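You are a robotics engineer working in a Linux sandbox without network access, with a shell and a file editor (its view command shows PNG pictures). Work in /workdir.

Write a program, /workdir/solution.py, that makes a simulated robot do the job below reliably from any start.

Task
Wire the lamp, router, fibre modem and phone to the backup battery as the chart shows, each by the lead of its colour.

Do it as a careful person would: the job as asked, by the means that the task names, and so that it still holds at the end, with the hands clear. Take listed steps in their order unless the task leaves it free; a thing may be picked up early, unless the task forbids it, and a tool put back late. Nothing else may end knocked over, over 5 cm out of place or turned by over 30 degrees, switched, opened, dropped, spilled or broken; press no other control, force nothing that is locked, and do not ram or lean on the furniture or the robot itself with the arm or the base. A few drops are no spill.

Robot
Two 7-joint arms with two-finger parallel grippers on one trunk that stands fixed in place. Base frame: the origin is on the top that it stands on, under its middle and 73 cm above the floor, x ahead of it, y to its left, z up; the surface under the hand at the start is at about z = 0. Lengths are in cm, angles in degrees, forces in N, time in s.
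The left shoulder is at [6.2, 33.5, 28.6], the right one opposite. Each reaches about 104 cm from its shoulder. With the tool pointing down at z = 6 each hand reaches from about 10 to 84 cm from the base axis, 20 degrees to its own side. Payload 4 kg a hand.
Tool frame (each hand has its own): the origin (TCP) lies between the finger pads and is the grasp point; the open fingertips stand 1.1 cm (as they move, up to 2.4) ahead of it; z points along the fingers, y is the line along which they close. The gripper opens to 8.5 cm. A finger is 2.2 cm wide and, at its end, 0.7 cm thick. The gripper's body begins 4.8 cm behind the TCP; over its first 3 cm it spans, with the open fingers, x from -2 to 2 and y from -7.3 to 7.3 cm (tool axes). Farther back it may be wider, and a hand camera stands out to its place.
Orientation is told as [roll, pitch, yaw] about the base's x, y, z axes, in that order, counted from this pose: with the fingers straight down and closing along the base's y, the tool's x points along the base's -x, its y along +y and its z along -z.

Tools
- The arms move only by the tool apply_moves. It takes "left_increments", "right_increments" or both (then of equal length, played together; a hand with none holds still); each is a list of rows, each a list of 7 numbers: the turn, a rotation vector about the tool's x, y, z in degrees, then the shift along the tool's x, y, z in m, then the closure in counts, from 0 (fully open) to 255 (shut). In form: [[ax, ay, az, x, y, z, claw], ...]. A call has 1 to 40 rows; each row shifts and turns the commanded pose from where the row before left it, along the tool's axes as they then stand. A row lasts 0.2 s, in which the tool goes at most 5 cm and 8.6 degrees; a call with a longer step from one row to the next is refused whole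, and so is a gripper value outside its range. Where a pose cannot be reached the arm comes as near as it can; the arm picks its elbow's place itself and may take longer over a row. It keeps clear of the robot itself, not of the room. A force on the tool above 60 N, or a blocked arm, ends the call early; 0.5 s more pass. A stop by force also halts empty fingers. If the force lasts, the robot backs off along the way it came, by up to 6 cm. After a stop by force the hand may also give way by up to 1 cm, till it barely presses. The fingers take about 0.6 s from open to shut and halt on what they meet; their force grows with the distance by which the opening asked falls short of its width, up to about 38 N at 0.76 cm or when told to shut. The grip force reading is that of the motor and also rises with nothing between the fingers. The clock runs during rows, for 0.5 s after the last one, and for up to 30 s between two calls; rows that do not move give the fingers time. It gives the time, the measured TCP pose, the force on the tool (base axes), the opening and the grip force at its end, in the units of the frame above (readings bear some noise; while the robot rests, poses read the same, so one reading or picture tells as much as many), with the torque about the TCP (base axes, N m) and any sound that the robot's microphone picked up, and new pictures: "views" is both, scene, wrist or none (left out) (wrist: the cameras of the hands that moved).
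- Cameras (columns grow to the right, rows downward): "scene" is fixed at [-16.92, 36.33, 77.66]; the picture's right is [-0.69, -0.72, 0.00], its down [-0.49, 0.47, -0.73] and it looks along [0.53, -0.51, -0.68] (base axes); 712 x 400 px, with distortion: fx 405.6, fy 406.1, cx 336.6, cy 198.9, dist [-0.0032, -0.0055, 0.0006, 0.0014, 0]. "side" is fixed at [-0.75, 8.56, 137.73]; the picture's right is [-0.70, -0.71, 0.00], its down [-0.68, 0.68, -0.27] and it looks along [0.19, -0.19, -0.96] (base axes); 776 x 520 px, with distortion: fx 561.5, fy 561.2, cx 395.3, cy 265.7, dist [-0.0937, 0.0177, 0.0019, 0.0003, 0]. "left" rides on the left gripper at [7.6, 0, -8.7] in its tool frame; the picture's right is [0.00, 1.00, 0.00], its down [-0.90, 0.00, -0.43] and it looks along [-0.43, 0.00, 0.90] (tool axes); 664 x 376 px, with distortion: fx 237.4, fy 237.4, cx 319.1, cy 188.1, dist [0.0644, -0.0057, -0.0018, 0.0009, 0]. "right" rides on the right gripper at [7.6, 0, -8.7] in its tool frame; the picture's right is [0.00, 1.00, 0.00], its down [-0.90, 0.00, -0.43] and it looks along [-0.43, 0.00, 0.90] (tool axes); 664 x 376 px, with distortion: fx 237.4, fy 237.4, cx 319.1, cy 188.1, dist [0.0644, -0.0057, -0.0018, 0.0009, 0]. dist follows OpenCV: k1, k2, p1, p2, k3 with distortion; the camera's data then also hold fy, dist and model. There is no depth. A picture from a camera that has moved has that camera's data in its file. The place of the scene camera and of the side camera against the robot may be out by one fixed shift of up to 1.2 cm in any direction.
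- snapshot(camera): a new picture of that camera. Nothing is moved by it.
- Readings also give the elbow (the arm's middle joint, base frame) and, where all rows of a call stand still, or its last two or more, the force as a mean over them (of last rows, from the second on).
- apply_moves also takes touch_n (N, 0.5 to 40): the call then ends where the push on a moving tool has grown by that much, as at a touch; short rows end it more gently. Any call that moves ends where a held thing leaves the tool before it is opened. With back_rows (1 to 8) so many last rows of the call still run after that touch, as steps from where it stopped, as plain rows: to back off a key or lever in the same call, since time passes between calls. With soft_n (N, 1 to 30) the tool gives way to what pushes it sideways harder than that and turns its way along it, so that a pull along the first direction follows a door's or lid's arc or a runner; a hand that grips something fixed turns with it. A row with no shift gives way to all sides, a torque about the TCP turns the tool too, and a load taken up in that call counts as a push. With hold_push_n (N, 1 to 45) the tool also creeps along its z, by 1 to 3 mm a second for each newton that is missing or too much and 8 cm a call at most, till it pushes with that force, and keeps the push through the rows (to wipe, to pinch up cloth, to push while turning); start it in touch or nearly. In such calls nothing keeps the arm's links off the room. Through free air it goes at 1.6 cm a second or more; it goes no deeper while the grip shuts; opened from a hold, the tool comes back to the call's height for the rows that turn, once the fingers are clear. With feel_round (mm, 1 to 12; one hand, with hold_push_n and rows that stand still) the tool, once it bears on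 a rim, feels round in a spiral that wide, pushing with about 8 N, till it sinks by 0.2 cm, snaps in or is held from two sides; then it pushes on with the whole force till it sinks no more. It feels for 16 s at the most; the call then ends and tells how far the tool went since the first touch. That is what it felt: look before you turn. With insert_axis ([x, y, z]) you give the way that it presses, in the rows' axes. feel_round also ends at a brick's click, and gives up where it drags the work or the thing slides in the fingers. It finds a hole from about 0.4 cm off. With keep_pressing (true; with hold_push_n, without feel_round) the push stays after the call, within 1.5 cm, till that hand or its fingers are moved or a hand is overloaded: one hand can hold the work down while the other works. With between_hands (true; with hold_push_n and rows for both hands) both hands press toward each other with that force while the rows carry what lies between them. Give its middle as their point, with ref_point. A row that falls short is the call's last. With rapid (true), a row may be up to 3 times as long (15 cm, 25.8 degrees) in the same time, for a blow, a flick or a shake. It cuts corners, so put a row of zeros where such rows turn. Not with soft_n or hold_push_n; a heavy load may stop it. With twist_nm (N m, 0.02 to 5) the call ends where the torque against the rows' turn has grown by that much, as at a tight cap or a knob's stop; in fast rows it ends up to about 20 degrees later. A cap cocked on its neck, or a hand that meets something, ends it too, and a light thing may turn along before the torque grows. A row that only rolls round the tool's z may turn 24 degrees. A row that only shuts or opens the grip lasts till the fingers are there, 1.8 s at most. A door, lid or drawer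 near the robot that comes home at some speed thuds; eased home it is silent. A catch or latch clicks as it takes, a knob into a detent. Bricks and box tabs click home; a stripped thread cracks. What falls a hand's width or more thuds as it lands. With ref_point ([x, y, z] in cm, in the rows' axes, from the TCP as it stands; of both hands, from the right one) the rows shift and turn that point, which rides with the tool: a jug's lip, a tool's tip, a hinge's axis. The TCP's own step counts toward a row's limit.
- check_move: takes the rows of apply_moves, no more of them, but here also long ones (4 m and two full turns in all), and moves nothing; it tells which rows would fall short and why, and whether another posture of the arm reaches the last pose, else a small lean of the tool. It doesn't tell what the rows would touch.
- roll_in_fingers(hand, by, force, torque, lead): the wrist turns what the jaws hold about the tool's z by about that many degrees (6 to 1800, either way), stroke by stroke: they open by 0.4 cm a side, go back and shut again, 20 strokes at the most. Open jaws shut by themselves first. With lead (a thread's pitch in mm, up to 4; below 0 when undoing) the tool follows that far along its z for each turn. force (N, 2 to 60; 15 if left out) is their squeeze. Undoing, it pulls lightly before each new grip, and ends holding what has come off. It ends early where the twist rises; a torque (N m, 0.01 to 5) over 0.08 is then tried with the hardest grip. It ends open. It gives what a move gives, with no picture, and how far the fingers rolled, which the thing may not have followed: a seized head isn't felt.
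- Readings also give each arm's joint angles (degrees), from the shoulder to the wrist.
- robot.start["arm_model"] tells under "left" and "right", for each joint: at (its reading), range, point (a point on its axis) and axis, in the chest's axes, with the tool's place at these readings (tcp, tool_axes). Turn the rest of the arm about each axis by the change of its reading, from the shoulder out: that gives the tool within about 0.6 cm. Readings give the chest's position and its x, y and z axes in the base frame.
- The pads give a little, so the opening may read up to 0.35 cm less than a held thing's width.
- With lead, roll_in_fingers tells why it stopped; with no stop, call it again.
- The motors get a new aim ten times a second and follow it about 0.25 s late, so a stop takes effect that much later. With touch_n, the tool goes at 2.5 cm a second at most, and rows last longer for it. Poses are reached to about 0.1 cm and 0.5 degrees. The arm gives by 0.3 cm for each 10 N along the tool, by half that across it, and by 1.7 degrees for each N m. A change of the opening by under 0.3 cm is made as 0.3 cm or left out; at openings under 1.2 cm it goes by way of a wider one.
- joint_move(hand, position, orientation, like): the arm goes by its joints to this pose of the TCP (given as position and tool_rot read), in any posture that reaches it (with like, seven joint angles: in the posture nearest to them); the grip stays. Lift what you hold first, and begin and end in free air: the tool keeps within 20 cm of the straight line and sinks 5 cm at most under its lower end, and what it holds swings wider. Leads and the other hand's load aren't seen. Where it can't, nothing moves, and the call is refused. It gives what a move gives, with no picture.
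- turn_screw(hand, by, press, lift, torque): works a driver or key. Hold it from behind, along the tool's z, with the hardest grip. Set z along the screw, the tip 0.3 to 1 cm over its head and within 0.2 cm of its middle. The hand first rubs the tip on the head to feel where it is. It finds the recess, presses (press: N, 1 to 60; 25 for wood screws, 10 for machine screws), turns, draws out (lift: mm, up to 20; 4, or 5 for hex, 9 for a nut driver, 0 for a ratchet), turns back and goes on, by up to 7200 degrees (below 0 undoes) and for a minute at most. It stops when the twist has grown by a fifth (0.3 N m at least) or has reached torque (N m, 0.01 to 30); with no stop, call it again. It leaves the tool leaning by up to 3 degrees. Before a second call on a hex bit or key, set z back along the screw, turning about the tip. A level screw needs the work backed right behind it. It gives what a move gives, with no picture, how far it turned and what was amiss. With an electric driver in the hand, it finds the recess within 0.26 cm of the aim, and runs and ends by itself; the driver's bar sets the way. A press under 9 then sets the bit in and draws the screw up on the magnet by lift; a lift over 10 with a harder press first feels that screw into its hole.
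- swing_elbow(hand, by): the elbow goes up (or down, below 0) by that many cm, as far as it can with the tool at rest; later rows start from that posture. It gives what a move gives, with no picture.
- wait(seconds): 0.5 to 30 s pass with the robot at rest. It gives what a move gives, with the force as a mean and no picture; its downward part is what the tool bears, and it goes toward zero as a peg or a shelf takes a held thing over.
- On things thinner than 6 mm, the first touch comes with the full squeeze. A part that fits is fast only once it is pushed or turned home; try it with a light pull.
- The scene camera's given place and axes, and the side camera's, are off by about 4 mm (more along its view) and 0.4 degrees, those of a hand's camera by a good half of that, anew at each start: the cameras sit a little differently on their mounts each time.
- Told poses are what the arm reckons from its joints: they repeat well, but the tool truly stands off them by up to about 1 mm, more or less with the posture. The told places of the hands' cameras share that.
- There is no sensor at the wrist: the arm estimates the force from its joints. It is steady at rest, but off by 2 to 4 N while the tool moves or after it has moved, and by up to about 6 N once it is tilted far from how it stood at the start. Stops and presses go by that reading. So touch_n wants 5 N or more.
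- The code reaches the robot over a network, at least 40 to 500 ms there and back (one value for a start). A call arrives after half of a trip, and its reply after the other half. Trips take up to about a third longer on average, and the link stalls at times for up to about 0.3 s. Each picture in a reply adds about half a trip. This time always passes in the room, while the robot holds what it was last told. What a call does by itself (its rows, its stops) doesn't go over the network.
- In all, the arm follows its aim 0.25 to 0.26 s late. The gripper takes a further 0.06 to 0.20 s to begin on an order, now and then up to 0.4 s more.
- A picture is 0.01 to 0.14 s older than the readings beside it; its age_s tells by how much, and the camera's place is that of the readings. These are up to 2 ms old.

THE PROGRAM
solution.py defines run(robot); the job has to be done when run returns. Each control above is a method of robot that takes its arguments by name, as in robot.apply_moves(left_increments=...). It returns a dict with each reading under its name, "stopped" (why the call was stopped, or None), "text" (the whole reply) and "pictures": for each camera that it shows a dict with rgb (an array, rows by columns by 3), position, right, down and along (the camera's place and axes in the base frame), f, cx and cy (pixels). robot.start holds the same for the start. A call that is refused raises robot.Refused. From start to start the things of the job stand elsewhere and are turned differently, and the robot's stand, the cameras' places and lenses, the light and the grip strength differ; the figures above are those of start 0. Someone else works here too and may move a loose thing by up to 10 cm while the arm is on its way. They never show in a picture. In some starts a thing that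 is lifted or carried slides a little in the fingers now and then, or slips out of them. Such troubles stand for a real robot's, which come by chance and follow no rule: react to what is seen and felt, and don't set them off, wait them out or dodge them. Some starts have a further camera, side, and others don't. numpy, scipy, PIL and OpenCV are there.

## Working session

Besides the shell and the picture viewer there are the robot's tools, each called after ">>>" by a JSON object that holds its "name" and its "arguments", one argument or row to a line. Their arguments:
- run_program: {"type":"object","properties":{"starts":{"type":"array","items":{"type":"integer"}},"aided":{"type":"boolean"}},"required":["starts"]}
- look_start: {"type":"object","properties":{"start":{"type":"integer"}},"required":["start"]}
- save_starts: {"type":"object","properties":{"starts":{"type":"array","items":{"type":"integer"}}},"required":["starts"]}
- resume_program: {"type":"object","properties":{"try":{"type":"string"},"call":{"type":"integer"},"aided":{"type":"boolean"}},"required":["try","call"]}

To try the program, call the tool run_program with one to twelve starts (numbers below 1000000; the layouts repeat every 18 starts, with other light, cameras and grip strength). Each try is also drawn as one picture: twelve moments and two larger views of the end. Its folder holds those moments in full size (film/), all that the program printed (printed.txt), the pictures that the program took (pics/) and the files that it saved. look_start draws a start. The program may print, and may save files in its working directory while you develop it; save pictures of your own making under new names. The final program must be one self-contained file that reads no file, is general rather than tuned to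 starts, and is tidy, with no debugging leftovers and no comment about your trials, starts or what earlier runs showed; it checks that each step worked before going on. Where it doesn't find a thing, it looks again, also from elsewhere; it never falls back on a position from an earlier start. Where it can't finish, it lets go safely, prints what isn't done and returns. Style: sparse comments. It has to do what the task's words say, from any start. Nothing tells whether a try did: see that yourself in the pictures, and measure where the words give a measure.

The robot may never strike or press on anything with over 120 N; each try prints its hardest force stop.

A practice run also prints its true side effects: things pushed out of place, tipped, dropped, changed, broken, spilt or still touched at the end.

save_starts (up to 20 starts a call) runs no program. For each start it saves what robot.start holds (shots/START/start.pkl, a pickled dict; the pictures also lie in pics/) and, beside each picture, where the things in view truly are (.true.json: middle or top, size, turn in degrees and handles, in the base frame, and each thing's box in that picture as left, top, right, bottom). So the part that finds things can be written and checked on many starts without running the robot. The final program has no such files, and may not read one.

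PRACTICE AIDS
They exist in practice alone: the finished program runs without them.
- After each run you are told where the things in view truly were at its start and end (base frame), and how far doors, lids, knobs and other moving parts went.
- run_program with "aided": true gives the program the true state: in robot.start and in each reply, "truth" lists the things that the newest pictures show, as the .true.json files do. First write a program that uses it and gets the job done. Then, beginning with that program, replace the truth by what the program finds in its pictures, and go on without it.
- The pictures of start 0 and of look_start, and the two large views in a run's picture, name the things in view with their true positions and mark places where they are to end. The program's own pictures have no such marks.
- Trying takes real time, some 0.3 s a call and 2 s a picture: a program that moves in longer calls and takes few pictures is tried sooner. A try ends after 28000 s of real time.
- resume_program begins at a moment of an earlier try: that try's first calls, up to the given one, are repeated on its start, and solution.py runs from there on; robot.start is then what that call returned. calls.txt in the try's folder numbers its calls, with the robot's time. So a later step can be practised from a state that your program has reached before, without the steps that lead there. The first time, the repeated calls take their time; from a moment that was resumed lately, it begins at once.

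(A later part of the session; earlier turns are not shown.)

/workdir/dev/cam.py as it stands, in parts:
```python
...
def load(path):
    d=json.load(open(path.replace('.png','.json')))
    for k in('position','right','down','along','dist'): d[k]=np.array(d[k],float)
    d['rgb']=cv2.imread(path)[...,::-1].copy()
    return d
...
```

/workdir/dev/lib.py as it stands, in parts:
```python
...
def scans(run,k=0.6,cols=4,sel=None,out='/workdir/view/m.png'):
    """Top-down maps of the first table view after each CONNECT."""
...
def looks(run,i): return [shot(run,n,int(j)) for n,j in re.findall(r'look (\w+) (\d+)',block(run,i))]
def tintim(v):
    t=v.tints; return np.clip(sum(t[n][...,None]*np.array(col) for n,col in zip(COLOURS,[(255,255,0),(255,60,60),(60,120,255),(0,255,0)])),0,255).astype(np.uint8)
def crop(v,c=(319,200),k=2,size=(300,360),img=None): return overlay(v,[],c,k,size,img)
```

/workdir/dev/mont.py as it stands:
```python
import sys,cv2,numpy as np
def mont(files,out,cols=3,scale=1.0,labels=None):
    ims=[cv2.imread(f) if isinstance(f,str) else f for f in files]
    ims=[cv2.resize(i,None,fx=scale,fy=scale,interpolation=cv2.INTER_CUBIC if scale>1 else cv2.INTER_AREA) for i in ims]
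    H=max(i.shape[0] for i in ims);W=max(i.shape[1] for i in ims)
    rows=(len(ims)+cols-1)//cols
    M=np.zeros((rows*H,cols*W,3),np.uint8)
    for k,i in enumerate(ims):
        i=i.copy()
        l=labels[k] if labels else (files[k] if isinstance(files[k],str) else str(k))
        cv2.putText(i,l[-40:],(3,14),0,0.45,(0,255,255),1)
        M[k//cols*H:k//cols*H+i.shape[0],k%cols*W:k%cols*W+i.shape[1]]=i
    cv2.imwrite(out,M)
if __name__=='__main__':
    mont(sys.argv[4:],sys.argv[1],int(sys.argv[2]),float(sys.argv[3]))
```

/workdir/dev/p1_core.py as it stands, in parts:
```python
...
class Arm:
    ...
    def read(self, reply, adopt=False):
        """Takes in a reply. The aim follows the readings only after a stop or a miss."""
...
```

```bash
cd /workdir; cat dev/p4_plug.py dev/p6_survey.py; cat dev/lib.py dev/rep.py
```

```text
PLUG_HALF = np.array([1.5, 0.8, 0.8])  # of the body; the pin stands out ahead of it and the boot behind
PIN = 1.0
MAP_STEP = 0.15


def tube(*rings):
    return np.array([[x, *(radius * heading(angle)[:2])] for x, radius in rings for angle in range(0, 360, 45)])


CORNERS = np.array(list(itertools.product((-1, 1), repeat=3)))
BODY = np.concatenate([CORNERS * (PLUG_HALF - 0.25 * (1 - unit(way))) for way in (CORNERS[1:] + 1.0)])
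BOOT, STUB = tube((-1.5, 0.42), (-2.5, 0.3)), tube((-2.5, 0.2), (-3.2, 0.2))


class Plug:
    """A plug's pose: middle, then roll, pitch and yaw of axes whose x runs along the pin."""

    def __init__(self, pose, filled=1.0, spilt=0.0):
        self.pose = np.array(pose, float)
        self.middle, self.yaw = self.pose[:3], self.pose[5]
        self.axes = Rotation.from_euler("xyz", self.pose[3:], degrees=True).as_matrix()
        self.filled, self.spilt = filled, spilt

    def __repr__(self):  # DEV
        return f'Plug({self.pose.round(2).tolist()} f{self.filled:.2f} s{self.spilt:.2f})'  # DEV

    def place(self, points):
        return self.middle + np.asarray(points) @ self.axes.T

    def outside(self, view, pixels, parts=(BODY, BOOT, STUB)):
        """How many pixels each pixel lies outside the outline of the parts."""
        distances = []
        for part in parts:
            corners = view.project(self.place(part))
            hull = corners[cv2.convexHull(corners.astype(np.float32), returnPoints=False)[:, 0]]
            normals = (np.roll(hull, -1, 0) - hull) @ [[0, -1], [1, 0]]
            normals /= np.linalg.norm(normals, axis=1, keepdims=True) + 1e-9
            distances.append((pixels @ normals.T - (normals * hull).sum(1)).max(1))
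        return np.min(distances, 0)


def window(view, colour, plug, margin):
    """The pixels on and around a plug's body that no other colour hides, their tint, and pixels per cm."""
    scale = view.focal[0] / np.linalg.norm(plug.middle - view.position)
    corners = view.project(plug.place(BODY))
    low = np.maximum(corners.min(0) - margin * scale, 0).astype(int)
    high = np.minimum(corners.max(0) + margin * scale, view.rgb.shape[1::-1]).astype(int)
    v, u = np.mgrid[low[1]:max(high[1], low[1]), low[0]:max(high[0], low[0])].reshape(2, -1)
    pixels = np.c_[u, v].astype(float)
    keep = plug.outside(view, pixels, [BODY]) < margin * scale
    keep &= np.max([tint[v, u] for name, tint in view.tints.items() if name != colour], 0) < 0.5
    return pixels[keep], view.tints[colour][v, u][keep], scale


def fit_plug(views, colour, guess, spread):
    """The pose that best fits the colour's outline in the views; spread says how far each part may stray."""
    guess, spread = np.array(guess, float), np.array(spread, float)
    free = np.flatnonzero(spread)

    def posed(x):
        pose = guess.copy()
        pose[free] += x[:len(free)] * spread[free]
        return Plug(pose)

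    def misfit(x, windows, soft):
        plug = posed(x)
        out = [np.clip(0.5 - (plug.outside(view, pixels) - swell) / max(soft * scale, 2.5), 0, 1) - tint
               for view, (pixels, tint, scale), swell in zip(views, windows, x[len(free):])]
        return np.concatenate([*out, 1.5 * x])

    x = np.zeros(len(free) + len(views))
    for margin, soft in (1.1, 0.7), (0.4, 0.0):
        windows = [window(view, colour, posed(x), margin) for view in views]
        x = least_squares(misfit, x, args=(windows, soft), max_nfev=12, xtol=2e-3, ftol=1e-3).x
    plug, filled, spilt = posed(x), [], []
    for view in views:
        pixels, tint, scale = window(view, colour, plug, 0.8)
        filled += list(tint[plug.outside(view, pixels, [BODY]) < -0.1 * scale])
        spilt += list(tint[plug.outside(view, pixels) > 0.2 * scale])
    return Plug(plug.pose, np.mean(filled or [0.0]), np.mean(spilt or [1.0]))


def hidden(view, points):
    """Whether points are out of the picture, or where the fingers may be."""
    u, v = np.moveaxis(view.project(points), -1, 0)
    return (v < 8) | (v > view.centre[1] + 0.1 * view.focal[1]) | (u < 8) | (u > view.rgb.shape[1] - 8)


def table_grid(row, z):
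    return grid(row.at(0, 0, z), row.along, -row.inward, np.arange(-64, 64, MAP_STEP), np.arange(0.5, 46, MAP_STEP))


def blobs(view, colour, room):
    """Middles of the thick spots of a colour on the table."""
    points = table_grid(room.row, PLUG_HALF[2])
    mask = view.sample(view.tints[colour], points) > 0.5
    depth = cv2.distanceTransform(mask.astype(np.uint8), cv2.DIST_L2, 5) * MAP_STEP
    depth = cv2.GaussianBlur(depth, (0, 0), 2.5)
    found = []
    while depth.max() > 0.42 and len(found) < 6:
        middle = points[np.unravel_index(depth.argmax(), depth.shape)]
        depth[np.linalg.norm(points - middle, axis=-1) < 2.0] = 0
        pixel = view.project(middle[None])
        if np.linalg.norm(middle - view.position) < 60 and all(room.plug_in(i).outside(view, pixel) > 1 for i in room.seated):
            found.append(middle)
    return found


def lying_plug(views, colour, middle):
    """The best fit of a plug that lies flat near a point."""
    def match(pose):
        plug = Plug(pose)
        inside = plug.place([[x, y, 0] for x in (-1.2, 0, 1.2) for y in (-0.5, 0.5)] + [[x, 0, 0] for x in (-2, -2.6, -3.2)] * 2)
        outside = plug.place([[2.6, y, 0] for y in (-0.3, 0, 0.3)] + [[x, y, 0] for x in (-2.5, 0) for y in (-1.5, 1.5)])
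        return sum(view.sample(view.tints[colour], inside[None]).sum() - view.sample(view.tints[colour], outside[None]).sum()
                   for view in views)

    guesses = [np.r_[middle + shift * heading(yaw), 0, 0, yaw] for yaw in range(-180, 180, 15) for shift in (-0.4, 0.3, 1.0)]
    return fit_plug(views, colour, max(guesses, key=match), [1, 1, 0, 0, 0, 20])


def find_plugs(views, colour, room):
    """The plugs of a colour that lie on the table, the clearest first."""
    fits = [lying_plug([view], colour, middle) for view in views for middle in blobs(view, colour, room)]
    log('   fits', colour, fits)  # DEV
    plugs = []
    for plug in sorted(fits, key=lambda plug: plug.spilt - plug.filled):
        if plug.filled - plug.spilt > 0.5 and all(np.linalg.norm(plug.middle - other.middle) > 1.8 for other in plugs):
            plugs.append(plug)
    return plugs


def overhang(view, colour, plug, end):
    """Seen from behind and above, how far the body's front (1) or rear (-1) edge lies beyond where it should."""
    along, lines = np.arange(-0.3, 3.0, 0.02), np.array([-0.3, 0.3] if end > 0 else [-0.58, 0.58])
    forward, sideways, up = plug.axes.T
    tint = view.sample(view.tints[colour], grid(plug.middle + end * 0.73 * up, end * forward, sideways, along, lines))
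    bare = np.c_[ndimage.gaussian_filter1d(tint, 2) < 0.5, [True, True]]
    return along[0] + 0.02 * bare.argmax(1).min() - 1.43


def sideways(view, colour, plug):
    """How far to its left the front half of a plug's top lies."""
    offsets = np.arange(-1.3, 1.31, 0.02)
    tint = view.sample(view.tints[colour], grid(plug.place([0, 0, 0.6]), *plug.axes.T[:2], np.arange(0.2, 1.0, 0.1), offsets))
    return offsets @ tint.mean(1) / (tint.mean(1).sum() + 1e-6)


class LeadMap:
    """The leads from above, each place taken from the view that sees it best."""

    def __init__(self, views, room):
        self.room = room
        points = table_grid(room.row, 0.5)
        self.corner = np.array(room.row.local(points[0, 0]))
        best = np.argmin([np.linalg.norm(points - view.position, axis=-1) + 100 * hidden(view, points) for view in views], 0)
        self.tints = {colour: np.choose(best, [view.sample(view.tints[colour], points) for view in views]) for colour in COLOURS}
        self.any = (np.max(list(self.tints.values()), 0) > 0.4).astype(np.float32)

    def read(self, layer, points, outside=0.0):
        cells = np.array([values - start for values, start in zip(self.room.row.local(points), self.corner)]) / MAP_STEP
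        return ndimage.map_coordinates(layer, cells, order=1, cval=outside)

    def clutter(self, points):
        return self.read(self.any, points, 1.0).mean()

    def follow(self, colour, point, yaw, length):
        """Points 0.5 cm apart along a cable, across short gaps, for as far as it shows."""
        turns, track, lost = np.arange(-36, 37, 4), [], 0
        while len(track) < 2 * length and lost < 5:
            ways = np.array([heading(yaw + turn) for turn in turns])
            ahead = point + np.multiply.outer([0.5, 0.8, 1.2, 1.6], ways)
            own = self.read(self.tints[colour], ahead).mean(0)
            best = np.argmax(own - 0.005 * np.abs(turns))
            lost = 0 if own[best] > 0.2 else lost + 1
            point, yaw = point + 0.5 * ways[best], yaw + 0.7 * turns[best]
            track.append(point)
        return track[:len(track) - lost]

    def handles(self, track):
        """Stretches of a track that fingers can take, as poses pointing to its start, with their distances from it."""
        sides = [[x, side * y, 0] for x in np.arange(-1.3, 1.4, 0.2) for y in np.arange(0.7, 1.9, 0.15) for side in (-1, 1)]
        found = []
        for k in range(2, min(len(track) - 2, 30), 2):
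            way = track[k - 2] - track[k + 2]
            handle = Plug([*track[k][:2], 0.4, 0, 0, np.degrees(np.arctan2(way[1], way[0]))])
            found.append((0.5 * k + 60 * self.clutter(handle.place(sides)), handle, 0.5 * k))
        return found


class Survey:
    """Finds the sockets, calibrates the hand cameras on them and reads the chart."""

    def __init__(self, robot):
        self.left, self.right = self.arms = Arm(robot, "left"), Arm(robot, "right")
        self.pictures = {arm.name: [] for arm in self.arms}
        self.arm = self.left
        self.room = None

    def other(self, arm):
        return self.left if arm is self.right else self.right

    def bring(self, arm, poses, opening):
        """Parks the other hand and takes this one to the first pose of a path."""
        self.other(arm).park()
        self.arm = arm
        if opening < arm.width:
            arm.claw = claw_for(opening)
        arm.travel(poses, lambda path: self.room is None or self.room.clearance(path, min(opening, arm.width)) > 0.5)
        if abs(opening - arm.width) > 0.3:
            arm.jaws(opening)

    def look_from(self, arm, poses):
        """A view from the first of the poses that the arm can take, or None."""
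        for pose in poses:
            if (self.room is None or self.room.clearance([pose, overhead(pose)]) > 0.8) and arm.ease([pose]) > 0.3:
                try:
                    self.bring(arm, [pose], OPEN)
                    return arm.look()
                except Setback as setback:
                    log('look failed', setback)  # DEV
                    arm.rise()
        log('no pose', pose)  # DEV
        return None

    def peer(self, point, distance, z, yaw):
        """Adds a picture of a point in the row to those kept."""
        arm = self.left if self.room is None or self.room.row.local(point)[1] > 0 else self.right
        poses = (np.r_[point[:2] - distance * heading(yaw + turn)[:2], z, 0, -lean, yaw + turn]
                 for turn, lean in itertools.product((0, 15, -15, 30, -30), (20, 12, 6, 0)))
        view = self.look_from(arm, poses)
        if view is not None:
            self.pictures[arm.name].append(view.picture)

    def views(self):
        return [View(picture, arm.mount) for arm in self.arms for picture in self.pictures[arm.name]]

    def find_row(self):
        for x, middle in (30, -6), (26, 6), (30, -16):
            for y, yaw in (middle + 8, -15), (middle - 6, 10):
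                self.peer(np.array([x, y]), 0, 22, yaw)
            row = find_battery(self.views()[-2:])
            if row is not None:
                return row
        raise Setback("the battery was not found")

    def calibrate(self, sockets, row):
        """Fits the row and the cameras to the pictures kept, and tells whether every socket was seen enough."""
        mounts, sockets, counts = adjust(self.pictures, sockets, row)
        for arm in self.arms:
            arm.mount = mounts[arm.name]
        before, aside = row.local(sockets)
        yaw = row.yaw + np.degrees(np.arctan(np.polyfit(aside, before, 1)[0]))
        self.room = Room(Row(sockets[:len(OUTLETS)].mean(0), yaw), sockets, self.arms)
        log('sockets', sockets.round(2).tolist(), 'yaw', yaw)  # DEV
        return counts.min() >= 2

    def find_sockets(self, variant):
        """Sweeps along the row, then looks closely at every socket. Each variant looks from other places."""
        back, turn = [(2, 25), (1, -20), (0, 0)][variant]
        row = self.room.row if self.room else self.find_row()
        self.room = Room(row, row.outlets(), self.arms)
        for aside, yaw in (2, -25), (14, 30), (32, 25), (-32, -30), (-14, -40), (-2, 10):
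            self.peer(row.at(0, aside, 0), 9 + back, 13 + back, row.yaw + yaw + np.sign(aside) * turn)
        self.calibrate(row.outlets(), row)
        row = self.room.row
        devices = find_devices(self.views(), row, len(COLOURS))
        if len(devices) < len(COLOURS):
            raise Setback("not all devices were found")
        self.room = Room(row, row.outlets() + devices, self.arms)
        pairs = [row.at(0, side * SOCKET_PITCH, 0) for side in (1, -1)]
        for point in sorted(devices + pairs, key=lambda point: row.local(point)[1]):
            self.peer(point, 6.5 + back, 7.5, row.yaw + np.sign(row.local(point)[1]) * (5 + turn))
        if not self.calibrate(self.room.sockets, row):
            raise Setback("not all sockets were seen clearly")

    def read_wiring(self):
        """For each colour the numbers of its outlet and of its device's socket."""
        row, readings = self.room.row, []
        for before, z, aside in (8, 38, 16), (6, 41, 4), (12, 36, 22), (8, 34, 8):
            view = self.look_from(self.left, (row.pose(before, aside, z, lean, -1.2 * aside) for lean in (62, 55, 48)))
            scores = view and read_chart(view, self.room, self.views())
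            if scores is None:
                continue
            readings.append(scores)
            by_outlet, by_device = np.mean(readings, 0)
            (outlets, outlet_lead), (devices, device_lead) = pairing(by_outlet), pairing(by_device)
            log('wiring', outlets, outlet_lead, devices, device_lead)  # DEV
            rows = range(len(COLOURS))
            if (outlet_lead > 0.08 and by_outlet[rows, outlets].min() > 0.75
                    and device_lead > 0.4 and by_device[rows, devices].min() > 1.35):
                return {colour: (outlet, len(OUTLETS) + device) for colour, outlet, device in zip(COLOURS, outlets, devices)}
        raise Setback("the chart could not be matched to the labels")

    def survey(self):
        for tries_left in 2, 1, 0:
            try:
                self.find_sockets(tries_left)
                return self.read_wiring()
            except Setback as setback:
                log('SURVEY', setback)  # DEV
                if not tries_left:
                    raise


import sys,glob,json,time,pickle,os
import numpy as np,cv2
sys.path.insert(0,'/workdir/dev')
from cam import load
from mont import mont
np.set_printoptions(precision=2,suppress=True,linewidth=170)
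def log(*a): print('  ',*a)
def trace(*a): pass
for f in sorted(glob.glob('/workdir/dev/p[0-9]_*.py')): exec(compile(open(f).read(),f,'exec'))
def pics(run,name): return [load(f) for f in sorted(glob.glob(f'/workdir/runs/{run}/pics/*_{name}.png'))]
import re
def data(run):
    d=pickle.load(open(f'/workdir/runs/{run}/data.pkl','rb'))
    d['row']=Row(*d['row'])
    d['views']=[View(p,d['mounts'][n]) for n in d['pictures'] for p in d['pictures'][n]]
    d['tviews']=[View(p,d['mounts'][n]) for p,n in zip(d['table'],('left','left','right'))]
    d['cviews']=[View(p,d['mounts']['left']) for p in d['charts']]
    return d
RUNS=sorted(os.path.basename(os.path.dirname(f)) for f in glob.glob('/workdir/runs/00[56]_*/data.pkl'))
def truth(s):
    th={}
    for f in glob.glob(f'/workdir/shots/{s}/pics/*.true.json'):
        for t in json.load(open(f))['things']:
            if 'plug' in t['name']: th[(t['name'].split()[0],tuple(t['centre']))]=t
    return sorted(th)
def shot(run,name,n):
    """n-th look of a hand in a run, with the logged mount."""
    L=open(f'/workdir/runs/{run}/log.txt').read()
    m=eval(re.findall(r'mounts (\[.*\])',L)[-1])
    f=sorted(glob.glob(f'/workdir/runs/{run}/pics/*_{name}.png'),key=lambda f:int(os.path.basename(f).split('_')[0]))[n]
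    return View(load(f),np.array(m[name=='right']))
def overlay(v,plugs,centre=None,k=4,size=(360,320),img=None):
    c=v.project(plugs[0].middle) if centre is None else np.array(centre)
    M=np.array([[k,0,size[0]/2-k*c[0]],[0,k,size[1]/2-k*c[1]]],float)
    im=cv2.warpAffine((v.rgb if img is None else img),M,size,flags=cv2.INTER_CUBIC)[...,::-1].copy()
    for p,col in zip(plugs,[(255,255,255),(255,0,255),(0,0,0)]):
        for part in BODY,BOOT,STUB,tube((1.5,.275),(2.5,0.275)):
            uv=v.project(p.place(part))@M[:,:2].T+M[:,2]
            cv2.polylines(im,[cv2.convexHull((uv*16).astype(np.int32))],True,col,1,cv2.LINE_AA,4)
    return im
def scans(run,k=0.6,cols=4,sel=None,out='/workdir/view/m.png'):
    """Top-down maps of the first table view after each CONNECT."""
    L=open(f'/workdir/runs/{run}/log.txt').read(); ims=[];labels=[]
    blocks=L.split('\nROUND')[1:]
    P=grid([0,0,0.8],[0,-1,0],[-1,0,0],np.arange(-42,58,0.18),np.arange(-49,-6,0.18))
    for i,b in enumerate(blocks):
        if sel is not None and i not in sel: continue
        l=re.findall(r'look (\w+) (\d+)',b)[:2]
        if len(l)<2: continue
        a,c=[shot(run,n,int(j)) for n,j in l]
        A,C=a.sample(a.rgb,P),c.sample(c.rgb,P)
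        m=(a.project(P)[...,1]<205)&(A.sum(2)>0)
        ims.append(np.where(m[...,None],A,C)[...,::-1]); labels.append(f'{i} '+' '.join(re.findall(r'CONNECT (.*)',b)+re.findall(r'\nplan (\w+ \w)',b)))
    mont(ims,out,cols,k,labels)
def block(run,i): return open(f'/workdir/runs/{run}/log.txt').read().split('\nROUND')[1:][i]
def looks(run,i): return [shot(run,n,int(j)) for n,j in re.findall(r'look (\w+) (\d+)',block(run,i))]
def tintim(v):
    t=v.tints; return np.clip(sum(t[n][...,None]*np.array(col) for n,col in zip(COLOURS,[(255,255,0),(255,60,60),(60,120,255),(0,255,0)])),0,255).astype(np.uint8)
def crop(v,c=(319,200),k=2,size=(300,360),img=None): return overlay(v,[],c,k,size,img)
import sys,re,glob
# compact report of runs: rep.py 008 [starts]
for f in sorted(glob.glob(f'/workdir/runs/{sys.argv[1]}_start*/log.txt'),key=lambda f:int(re.search(r'start(\d+)',f)[1])):
    s=re.search(r'start(\d+)',f)[1]
    if len(sys.argv)>2 and s not in sys.argv[2:]: continue
    L=open(f).read(); print('== start',s,re.findall(r'SURVEY.*',L))
    for i,b in enumerate(L.split('\nROUND')[1:]):
        g=lambda p:re.findall(p,b)
        n=lambda x,k=2:','.join(f'{float(v):.{k}f}' for v in re.findall(r'-?\d+\.?\d*(?:e-?\d+)?',x))
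        o=[f'{i}',*[c[0][0]+c[1] for c in g(r'CONNECT (\w+) (\d)')]]
        for k,a,p,st,t in g(r'\nplan (\w+) (\w)\w+ Plug\(\[(.*?)\].*?\) \((.*?)\) (\S+)'):
            p=eval(p); o+=[k,a.upper(),f'({p[0]:.0f},{p[1]:.0f},{p[5]:.0f})',st.replace(' ','').replace('0,0,0.2,','')]+[t]*(float(t[:-1])>5)
        for p in g(r'free Plug\(\[(.*?)\]'): p=eval(p); o+=[f'z{p[2]:.2f} r{p[3]:.0f} p{p[4]:.0f}']
        o+=['ih'+n(x) for x in g(r'inhand \[(.*?)\]')]+['T'+n(x) for x in g(r'\ntouch \[(.*?)\]')]+['FELT'+n(x) for x in g(r'felt (.*)')]
        o+=[f'P{a}:'+n(x.replace('np.float64','')) for a,x in g(r'pushed (\d+) \[(.*?)\]')]+['S'+n(x).split(',')[0]+'f'+f for x,f in g(r'\nseated \[(.*?)\].* f(\S+)')]
        o+=['!! '+x[:90] for x in g(r'SETBACK (.*)')]+g(r'NOTE (.*)')
        print(' '.join(o))
```

```bash
cd /workdir; python3 dev/rep.py 009; ls runs runs/*009*
```

```text
== start 0 []
0 b0 move L (36,-4,-100) 0,14,0,0.2,0.1,2.6 z0.77 r1 p0
1 y3 direct R (35,-30,72) 8,0.1,3.4 z0.77 r2 p0 ih-0.07,0.01,0.08 T-0.69,-0.02,0.01 P28:0.02 S0.03f1.00
2 b0 direct R (32,-16,-100) 11,0.1,3.4 z0.84 r0 p2 ih-0.05,-1.73,1.62 !! the blue plug slid in the fingers
3 b0 direct R (33,-5,-67) 11,0.1,3.4 !! the blue plug is not where it was
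4 b0 move R (33,-5,-65) 0,0.1,2.6 z1.64 r-2 p-5
5 r1 direct R (33,-10,-86) 11,0.1,3.4 z0.88 r-0 p4 ih-0.06,0.05,0.06 T-0.70,-0.02,-0.02 P28:-0.37
== start 3 []
0 y3 move R (41,-15,67) 30,0.1,2.6 z0.83 r4 p0
1 y3 direct R (37,-8,66) 11,0.1,3.4 z0.94 r2 p5 ih0.02,0.07,0.04 T-0.74,0.03,0.03 P28:0.07 S-0.07f1.00
2 b0 direct R (32,-4,-129) 11,0.1,3.4 z0.83 r-1 p2 ih-0.02,-0.01,-0.08 T-0.56,0.03,-0.02 P28:0.05 S-0.05f1.00
3 r1 direct R (26,11,-68) 11,0.1,3.4 z0.84 r-1 p2 ih-0.05,-0.03,0.04 T-0.52,0.00,-0.01 P28:0.05 S-0.05f1.00
4 g2 direct L (26,-24,109) 11,0.1,3.4 z0.88 r2 p1 ih0.10,0.01,-0.18 T-0.52,0.03,-0.06 P28:0.18 S0.01f1.00
5 r5 direct L (31,12,-30) 11,0.55,3.4 z0.73 r0 p1 ih0.14,0.01,0.06 T-0.60,0.03,-0.00 P28:-0.01 S-0.05f1.00
6 g7 move L (21,-25,97) 0,0.1,2.6 z0.79 r4 p-1
7 b6 direct R (28,-1,-128) 11,0.1,3.4 z0.77 r-3 p2 ih-0.01,-0.03,-0.08 T-0.71,0.03,-0.02 P28:-0.00 S0.03f1.00
8 g7 direct R (24,-8,93) 8,0.55,3.4 z0.70 r2 p1 ih-0.05,-0.01,0.00 T-0.77,0.09,-0.02 FELT-0.55,0.13,0.00 P28:-0.10 S-0.01f1.00
9 y4 direct L (37,-12,53) 11,0.55,3.4 z0.85 r0 p2 !! stopped in row 8 (left hand): the force on the tool changed by as much as was asked; the c
10 y4 direct L (37,-3,37) 11,0.55,3.4 z1.16 r-32 p1 !! stopped in row 2 (left hand): the force on the tool changed by as much as was asked; the c
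11 y4 move L (36,-3,33) 0,0.55,2.6 z1.05 r-13 p1 !! stopped in row 4 (left hand): the force on the tool changed by as much as was asked; the c
12 y4 tug L (32,-6,41) 0,0,0,0,0,2.0 !! stopped in row 5 (left hand): the force on the tool changed by as much as was asked; the c
13 y4 direct L (38,-2,40) 11,0.1,3.4 z0.75 r-3 p5 !! stopped in row 7 (left hand): the force on the tool changed by as much as was asked; the c
14 y4 direct L (37,6,29) 11,0.1,3.4 z1.02 r-2 p11 ih0.19,-0.03,0.10 T-0.55,0.08,-0.05 P28:0.14 S-0.03f1.00
== start 5 []
0 y3 direct L (38,-12,78) 11,0.1,3.4 z0.85 r2 p3 ih0.18,0.01,-0.02 T-0.79,0.07,0.03 FELT-0.51,0.09,0.04 P28:0.03 S-0.03f1.00
1 b0 direct R (34,6,-79) 11,0.1,3.4 z0.87 r-1 p1 ih-0.07,-1.73,1.78 !! the blue plug slid in the fingers
2 b0 direct R (38,-0,-52) 11,0.1,3.4 z0.80 r1 p1 ih-0.06,-1.73,1.80 !! the blue plug slid in the fingers
3 b0 move R (37,-1,-63) 0,0.1,2.6 z0.79 r-0 p0
4 b0 direct R (38,-8,-66) 11,0.1,3.4 z0.85 r0 p1 ih-0.04,-1.73,1.64 !! the blue plug slid in the fingers
5 b0 direct R (38,-0,-46) 11,0.1,3.4 z0.79 r0 p2 ih-0.05,-1.73,1.78 !! the blue plug slid in the fingers
6 b0 move R (38,-0,-47) 0,0.1,2.6 z0.86 r1 p2
7 b0 direct R (38,-7,-62) 11,0.1,3.4 z0.82 r-0 p0 ih-0.04,-1.73,1.64 !! the blue plug slid in the fingers
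8 b0 direct R (38,-0,-44) 11,0.1,3.4 z0.79 r1 p2 ih-0.07,-1.67,1.78 !! the blue plug slid in the fingers
9 b0 move R (38,-0,-47) 0,0.1,2.6 z0.76 r0 p1
10 b0 direct R (38,-7,-63) 11,0.1,3.4 z0.84 r0 p1 ih-0.02,-1.73,1.72 !! the blue plug slid in the fingers
11 b0 direct R (38,-0,-44) 11,0.1,3.4 z0.79 r1 p2 ih-0.08,-1.59,1.68 !! the blue plug slid in the fingers
12 b0 move R (38,-0,-45) 0,0.1,2.6 z0.72 r1 p2
13 b0 direct R (38,-8,-61) 11,0.1,3.4 z0.81 r0 p1 ih-0.06,-1.73,1.76 !! the blue plug slid in the fingers
14 b0 direct R (38,-0,-44) 11,0.1,3.4 z0.75 r1 p2 ih-0.08,-1.63,1.62 !! the blue plug slid in the fingers
15 b0 move R (38,-0,-44) 0,0.1,2.6 z0.75 r1 p1
16 b0 direct R (38,-7,-61) 11,0.1,3.4 z0.83 r0 p1 ih-0.04,-1.73,1.72 !! the blue plug slid in the fingers
17 b0 direct R (38,-0,-43) 11,0.1,3.4 z0.77 r0 p1 ih-0.03,-1.73,1.76 !! the blue plug slid in the fingers
18 b0 move R (38,-0,-44) 0,0.1,2.6 z0.75 r1 p1
19 b0 direct R (38,-7,-61) 11,0.1,3.4 z0.83 r0 p1 ih-0.07,-1.73,1.70 !! the blue plug slid in the fingers
== start 9 []
0 b0 move L (41,5,-114) 0,0,180,0.2,0.1,2.6 z0.73 r-1 p-2 !! a finger met something beside the blue plug
1 b0 move L (41,5,-114) 0,0,180,0.2,0.1,2.6 z0.80 r-1 p-1 !! a finger met something beside the blue plug
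2 b0 move L (41,5,-113) 0,0,180,0.2,0.1,2.6 z0.81 r-1 p-1 !! a finger met something beside the blue plug
3 b0 tug L (37,10,-110) 15,14,0,0,0,2.0
4 b0 move L (41,5,-121) -15,0.1,2.6 z0.73 r1 p1
5 r1 move L (41,-9,-126) -15,0.1,2.6 z0.77 r0 p1
6 r1 direct L (37,-6,60) 11,0.1,3.4 z1.07 r3 p1 ih0.05,-1.73,1.56 !! the red plug slid in the fingers
7 r1 direct L (38,-5,9) 11,0.1,3.4 z1.03 r4 p-2 ih0.06,-0.21,-0.02 T-1.29,-0.39,-0.06 FELT-0.95,0.21,-0.08 !! the red plug missed its socket
8 r1 move L (37,-3,132) 0,0.55,2.6 z1.27 r-5 p-20 !! a finger met something beside the red plug
9 r1 tug L (34,-5,160) -15,14,180,0,0,2.0
10 r1 tug L (42,3,-117) 30,0,180,0,0,2.0
11 r1 direct R (39,-4,-116) 8,0.1,3.4 z0.66 r-2 p13 ih-0.02,-0.25,0.06 T0.04,-0.03,-0.13 P28:0.14 S0.61f0.92
12 y3 direct L (33,-21,63) 11,0.1,3.4 z0.88 r1 p4 ih0.03,-0.01,0.02 T-0.61,0.03,-0.00 P28:0.08 S-0.05f1.00
13 g2 direct L (28,-22,74) 11,0.1,3.4 z0.88 r1 p4 ih0.00,-0.03,0.04 T-0.63,0.02,0.00 P28:0.09 S-0.05f1.00
14 b0 !! no blue plug can be taken hold of
15 b0 !! no blue plug can be taken hold of
16 b0 tug R (30,0,-106) 0,0,0,0,0,2.0
17 b0 direct R (24,-10,-104) 11,0.55,3.4 z1.04 r19 p20 !! the blue plug has moved
18 b0 direct L (24,-9,89) 11,0.55,3.4 !! the blue plug is not where it was
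19 b0 move R (24,-9,90) 30,14,0,0.2,0.55,2.6 !! the blue plug is not where it was
runs:
002_start0
003_start0
004_start0
004_start2
004_start6
004_start9
005_start0
005_start1
005_start3
006_start13
006_start14
006_start15
006_start2
006_start4
006_start5
006_start7
006_start8
006_start9
007_start3
008_start0
008_start3
009_start0
009_start3
009_start5
009_start9

runs/009_start0:
calls.txt
film
film.png
log.txt
pics
printed.txt
solution.py

runs/009_start3:
calls.txt
film
film.png
log.txt
pics
printed.txt
solution.py

runs/009_start5:
calls.txt
film
film.png
log.txt
pics
printed.txt
solution.py

runs/009_start9:
calls.txt
film
film.png
log.txt
pics
printed.txt
solution.py
```

```bash
cd /workdir; cat > /tmp/a.py <<'E'
exec(open('/workdir/dev/lib.py').read())
ims=[]
for run,i in ('009_start5',1),('009_start0',2),('009_start9',6):
    L=looks(run,i); print(len(L))
    for v in L[-2:]:
        ims+=[crop(v,(319,225),3,(300,330)),crop(v,(319,225),3,(300,330),tintim(v))]
mont(ims,'/workdir/view/m.png',4,1.0,None)
E
python3 /tmp/a.py; cat dev/p3_chart.py | head -40; cat dev/mont.py
```

```text
7
7
7
COLOURS = ("yellow", "red", "blue", "green")


def tints(rgb):
    """For each lead colour, how much of each pixel it covers: 0 to 1."""
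    image = cv2.GaussianBlur(rgb.astype(np.float32), (0, 0), 0.6)
    top, low = image.max(2), image.min(2)
    plain = (top - low < 0.22 * top) & (top > 70) & (top < 245)
    cast = np.median(image[plain], 0) if plain.mean() > 0.03 else np.full(3, 80.0)
    image *= cast.mean() / cast
    r, g, b = image.transpose(2, 0, 1)
    top = np.maximum(image.max(2), 0.55 * cast.mean()) + 12
    measures = {"yellow": (np.minimum(r, g) - b - 0.6 * np.abs(g - 0.8 * r), 0.14, 0.44),
                "red": (r - np.maximum(g, b), 0.20, 0.62),
                "blue": (b - np.maximum(r, g), 0.08, 0.42),
                "green": (g - np.maximum(r, b), 0.03, 0.33)}
    return {name: np.clip((excess / top - a) / (z - a), 0, 1) for name, (excess, a, z) in measures.items()}


def chart_lines(flat):
    """The box (left, top, width, height) of each colour's line, where all four lie under each other."""
    found = []
    for tint in tints(flat).values():
        boxes = cv2.connectedComponentsWithStats((tint > 0.7).astype(np.uint8))[2][1:]
        found.append([box[:4] for box in boxes if 70 < box[2] < 300 and box[2] > 3.5 * box[3]])
    for boxes in itertools.product(*found):
        left, top, width, height = np.array(boxes).T
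        gaps = np.diff(np.sort(top + height / 2))
        if max(np.ptp(left), np.ptp(left + width)) < 0.15 * width.mean() and gaps.min() > 0.7 * gaps.max():
            return dict(zip(COLOURS, boxes)), gaps.mean()
    return None, None


def strokes(patch):
    """A picture of print without its lighting."""
    patch = np.log(patch + 25)
    return patch - cv2.GaussianBlur(patch, (0, 0), 5)


def lettering(view, socket, row, above):
import sys,cv2,numpy as np
def mont(files,out,cols=3,scale=1.0,labels=None):
    ims=[cv2.imread(f) if isinstance(f,str) else f for f in files]
    ims=[cv2.resize(i,None,fx=scale,fy=scale,interpolation=cv2.INTER_CUBIC if scale>1 else cv2.INTER_AREA) for i in ims]
    H=max(i.shape[0] for i in ims);W=max(i.shape[1] for i in ims)
    rows=(len(ims)+cols-1)//cols
    M=np.zeros((rows*H,cols*W,3),np.uint8)
    for k,i in enumerate(ims):
        i=i.copy()
        l=labels[k] if labels else (files[k] if isinstance(files[k],str) else str(k))
        cv2.putText(i,l[-40:],(3,14),0,0.45,(0,255,255),1)
        M[k//cols*H:k//cols*H+i.shape[0],k%cols*W:k%cols*W+i.shape[1]]=i
    cv2.imwrite(out,M)
if __name__=='__main__':
    mont(sys.argv[4:],sys.argv[1],int(sys.argv[2]),float(sys.argv[3]))
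```

View /workdir/view/m.png

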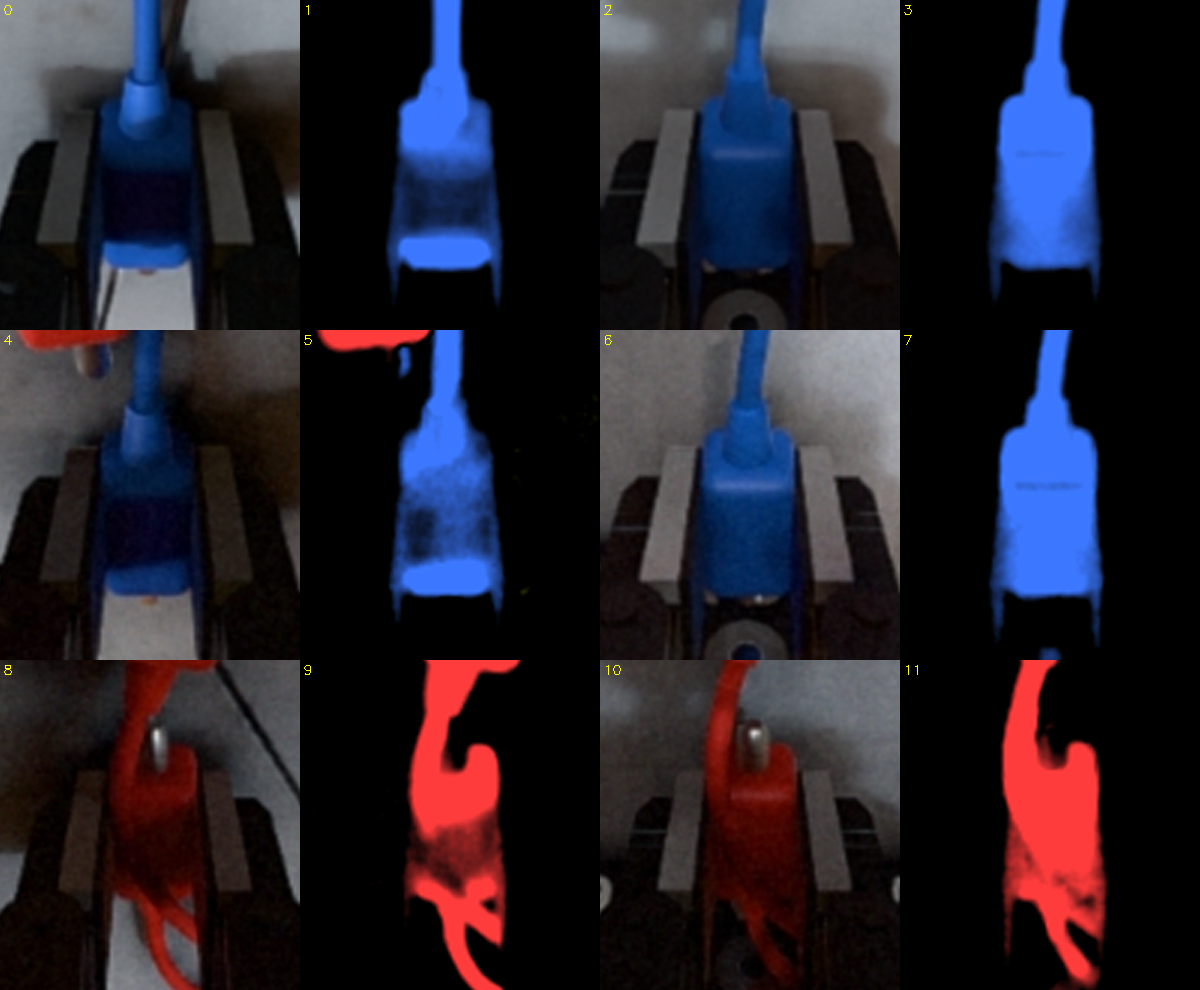

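```bash
cd /workdir; cat > /tmp/a.py <<'E'
exec(open('/workdir/dev/lib.py').read())
scans('009_start3',0.75,3,[0,4,5,7,8,9,10,12,14])
E
python3 /tmp/a.py; cat runs/009_start3/printed.txt | head -40
```

```text
[0, 1, 2, 3, 4, 5, 6, 7]
```

View /workdir/view/m.png

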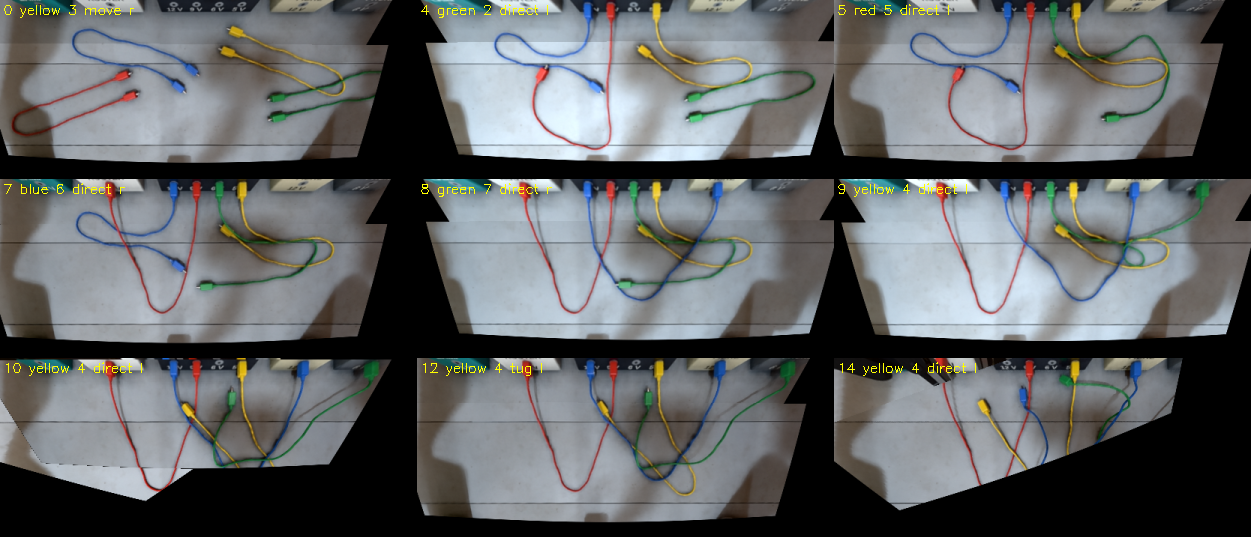

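View /workdir/runs/009_start3/film.png

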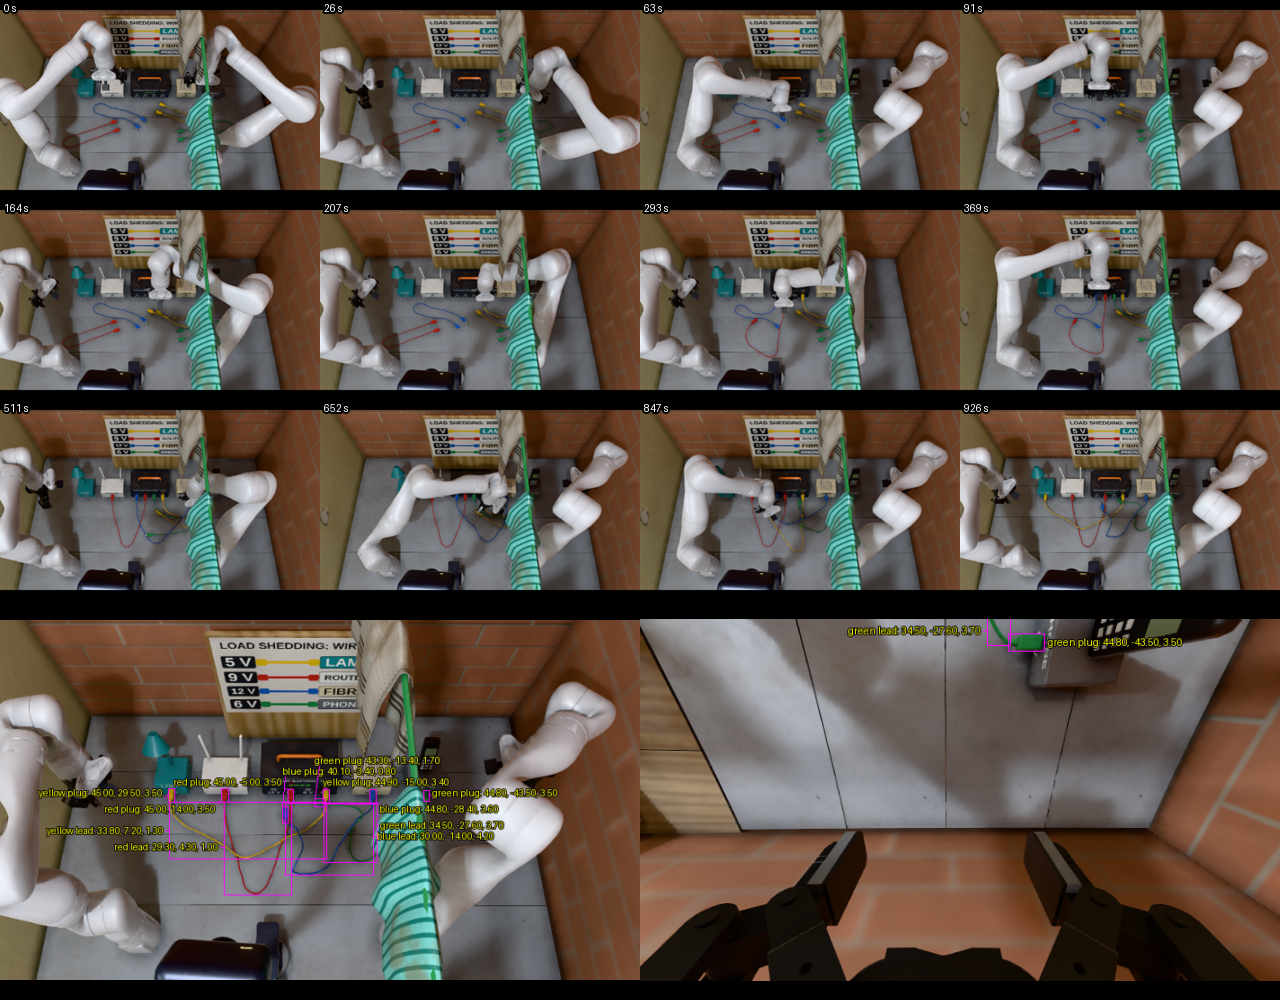

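```bash
cd /workdir; cat dev/layouts.py; ls shots; python3 - <<'E'
import json,glob
f=sorted(glob.glob('/workdir/shots/3/pics/*.true.json'))
for t in json.load(open(f[-1]))['things']: print(t)
E
grep -n "" runs/009_start3/calls.txt | tail -3; ls -la --time-style=full-iso runs/009_start3 runs/009_start9 | head -30
```

```text
exec(open('/workdir/dev/lib.py').read())
import json
ims=[]
col={'yellow':(0,220,255),'red':(0,0,255),'blue':(255,80,0),'green':(0,160,0)}
for s in range(18):
    th={}
    for f in glob.glob(f'/workdir/shots/{s}/pics/*.true.json'):
        for t in json.load(open(f))['things']: th[(t['name'],tuple(t['centre']))]=t
    print(s,[ (k[0][0],k[1][0],k[1][1],k[1][2]) for k in sorted(th) if 'plug' in k[0]])
0
1
10
11
12
13
14
15
16
17
2
3
4
5
6
7
8
9
{'name': 'yellow lead', 'centre': [33.0, -29.0, 0.3], 'corners': [[35.8, -14.8, 0.8], [26.5, -39.9, 0.2], [29.7, -40.8, 0.2], [40.6, -16.7, 0.8]], 'top_z': 0.8, 'box': [287, 306, 379, 419]}
{'name': 'yellow plug', 'centre': [36.6, -12.6, 0.8], 'size': [1.6, 1.6, 5.0], 'yaw': 159.0, 'tilt': 90, 'foot_top_z': [0.0, 1.6], 'box': [358, 289, 372, 307]}
{'name': 'yellow plug', 'centre': [41.4, -14.6, 0.8], 'size': [1.6, 1.6, 5.0], 'yaw': 65.0, 'tilt': 90, 'foot_top_z': [0.0, 1.6], 'box': [377, 301, 391, 319]}
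{'name': 'red lead', 'centre': [22.7, 27.1, 0.3], 'corners': [[20.5, 39.3, 0.2], [17.1, 38.5, 0.2], [25.2, 12.9, 0.8], [30.1, 14.7, 0.8]], 'top_z': 0.8}
{'name': 'red plug', 'centre': [26.0, 10.7, 0.8], 'size': [1.6, 1.6, 5.0], 'yaw': 112.0, 'tilt': 90, 'foot_top_z': [0.0, 1.6]}
{'name': 'red plug', 'centre': [30.9, 12.5, 0.8], 'size': [1.6, 1.6, 5.0], 'yaw': 109.0, 'tilt': 90, 'foot_top_z': [0.0, 1.6]}
{'name': 'blue lead', 'centre': [36.6, 12.6, 0.3], 'corners': [[37.9, 24.7, 0.2], [29.7, 1.0, 0.8], [33.8, -2.2, 0.8], [41.7, 23.6, 0.2]], 'top_z': 0.8, 'box': [350, 213, 390, 252]}
{'name': 'blue plug', 'centre': [28.3, -0.8, 0.8], 'size': [1.6, 1.6, 5.0], 'yaw': 60.0, 'tilt': 90, 'foot_top_z': [0.0, 1.6], 'box': [332, 235, 351, 249]}
{'name': 'blue plug', 'centre': [32.4, -4.0, 0.8], 'size': [1.6, 1.6, 5.0], 'yaw': 63.0, 'tilt': 90, 'foot_top_z': [0.0, 1.6], 'box': [346, 251, 365, 265]}
{'name': 'green lead', 'centre': [27.0, -40.6, 0.4], 'corners': [[26.0, -26.7, 0.8], [21.4, -26.8, 0.8], [28.5, -53.5, 0.2], [31.3, -52.7, 0.2]], 'top_z': 0.8, 'box': [273, 345, 307, 482]}
{'name': 'green plug', 'centre': [20.9, -24.6, 0.8], 'size': [1.6, 1.6, 5.0], 'yaw': 94.0, 'tilt': 90, 'foot_top_z': [0.0, 1.6], 'box': [277, 323, 286, 345]}
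{'name': 'green plug', 'centre': [25.6, -24.5, 0.8], 'size': [1.6, 1.6, 5.0], 'yaw': -78.0, 'tilt': 90, 'foot_top_z': [0.0, 1.6]}
438:438 921.2 s snapshot
439:439 922.5 s apply_moves
440:440 925.6 s joint_move
runs/009_start3:
total 1688
drwxr-xr-x  4 agent agent    4096 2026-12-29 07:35:59.927416399 +0000 .
drwxr-xr-x 27 agent agent    4096 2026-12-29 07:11:33.743482244 +0000 ..
-rw-r--r--  1 agent agent   10036 1970-01-01 00:00:00.000000000 +0000 calls.txt
drwxr-xr-x  2 agent agent    4096 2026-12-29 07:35:59.879416402 +0000 film
-rw-r--r--  1 agent agent 1539523 1970-01-01 00:00:00.000000000 +0000 film.png
-rw-r--r--  1 agent agent   81831 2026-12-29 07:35:38.679417354 +0000 log.txt
drwxr-xr-x  2 agent agent   12288 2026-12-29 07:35:35.335802435 +0000 pics
-rw-r--r--  1 agent agent      25 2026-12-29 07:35:38.679417354 +0000 printed.txt
-rw-r--r--  1 agent agent   64943 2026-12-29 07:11:32.390810047 +0000 solution.py

runs/009_start9:
total 1856
drwxr-xr-x  4 agent agent    4096 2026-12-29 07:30:43.123430627 +0000 .
drwxr-xr-x 27 agent agent    4096 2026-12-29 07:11:33.743482244 +0000 ..
-rw-r--r--  1 agent agent   10710 1970-01-01 00:00:00.000000000 +0000 calls.txt
drwxr-xr-x  2 agent agent    4096 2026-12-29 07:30:43.059430630 +0000 film
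-rw-r--r--  1 agent agent 1682692 1970-01-01 00:00:00.000000000 +0000 film.png
-rw-r--r--  1 agent agent  107866 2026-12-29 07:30:23.069373422 +0000 log.txt
drwxr-xr-x  2 agent agent   12288 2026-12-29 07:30:19.475231953 +0000 pics
-rw-r--r--  1 agent agent      10 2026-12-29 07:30:23.069373422 +0000 printed.txt
-rw-r--r--  1 agent agent   64943 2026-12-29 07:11:33.739646850 +0000 solution.py
```

```bash
cd /workdir; cat > /tmp/a.py <<'E'
exec(open('/workdir/dev/lib.py').read())
ims=[]
col={'yellow':(0,200,230),'red':(0,0,255),'blue':(255,80,0),'green':(0,160,0)}
for s in range(18):
    th={}
    for f in glob.glob(f'/workdir/shots/{s}/pics/*.true.json'):
        for t in json.load(open(f))['things']: th[(t['name'],tuple(t['centre']))]=t
    im=np.full((150,400,3),235,np.uint8)
    px=lambda p:(int(190-p[1]*3.3),int((52-p[0])*3.3))
    for (n,c),t in th.items():
        k=n.split()[0]
        if 'plug' in n: cv2.circle(im,px(c),4,col[k],-1)
        elif 'lead' in n: cv2.polylines(im,[cv2.convexHull(np.array([px(p) for p in t['corners']]))],True,col[k],1)
        elif c[2]<9: cv2.circle(im,px(c),3,(0,0,0),-1)
    cv2.rectangle(im,(0,0),(399,149),(0,0,0))
    if s==0: print(sorted(set(n for n,c in th)))
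    ims.append(im)
mont(ims,'/workdir/view/m.png',3,1.0,None)
E
python3 /tmp/a.py
```

```text
['blue lead', 'blue plug', 'green lead', 'green plug', 'red lead', 'red plug', 'yellow lead', 'yellow plug']
```

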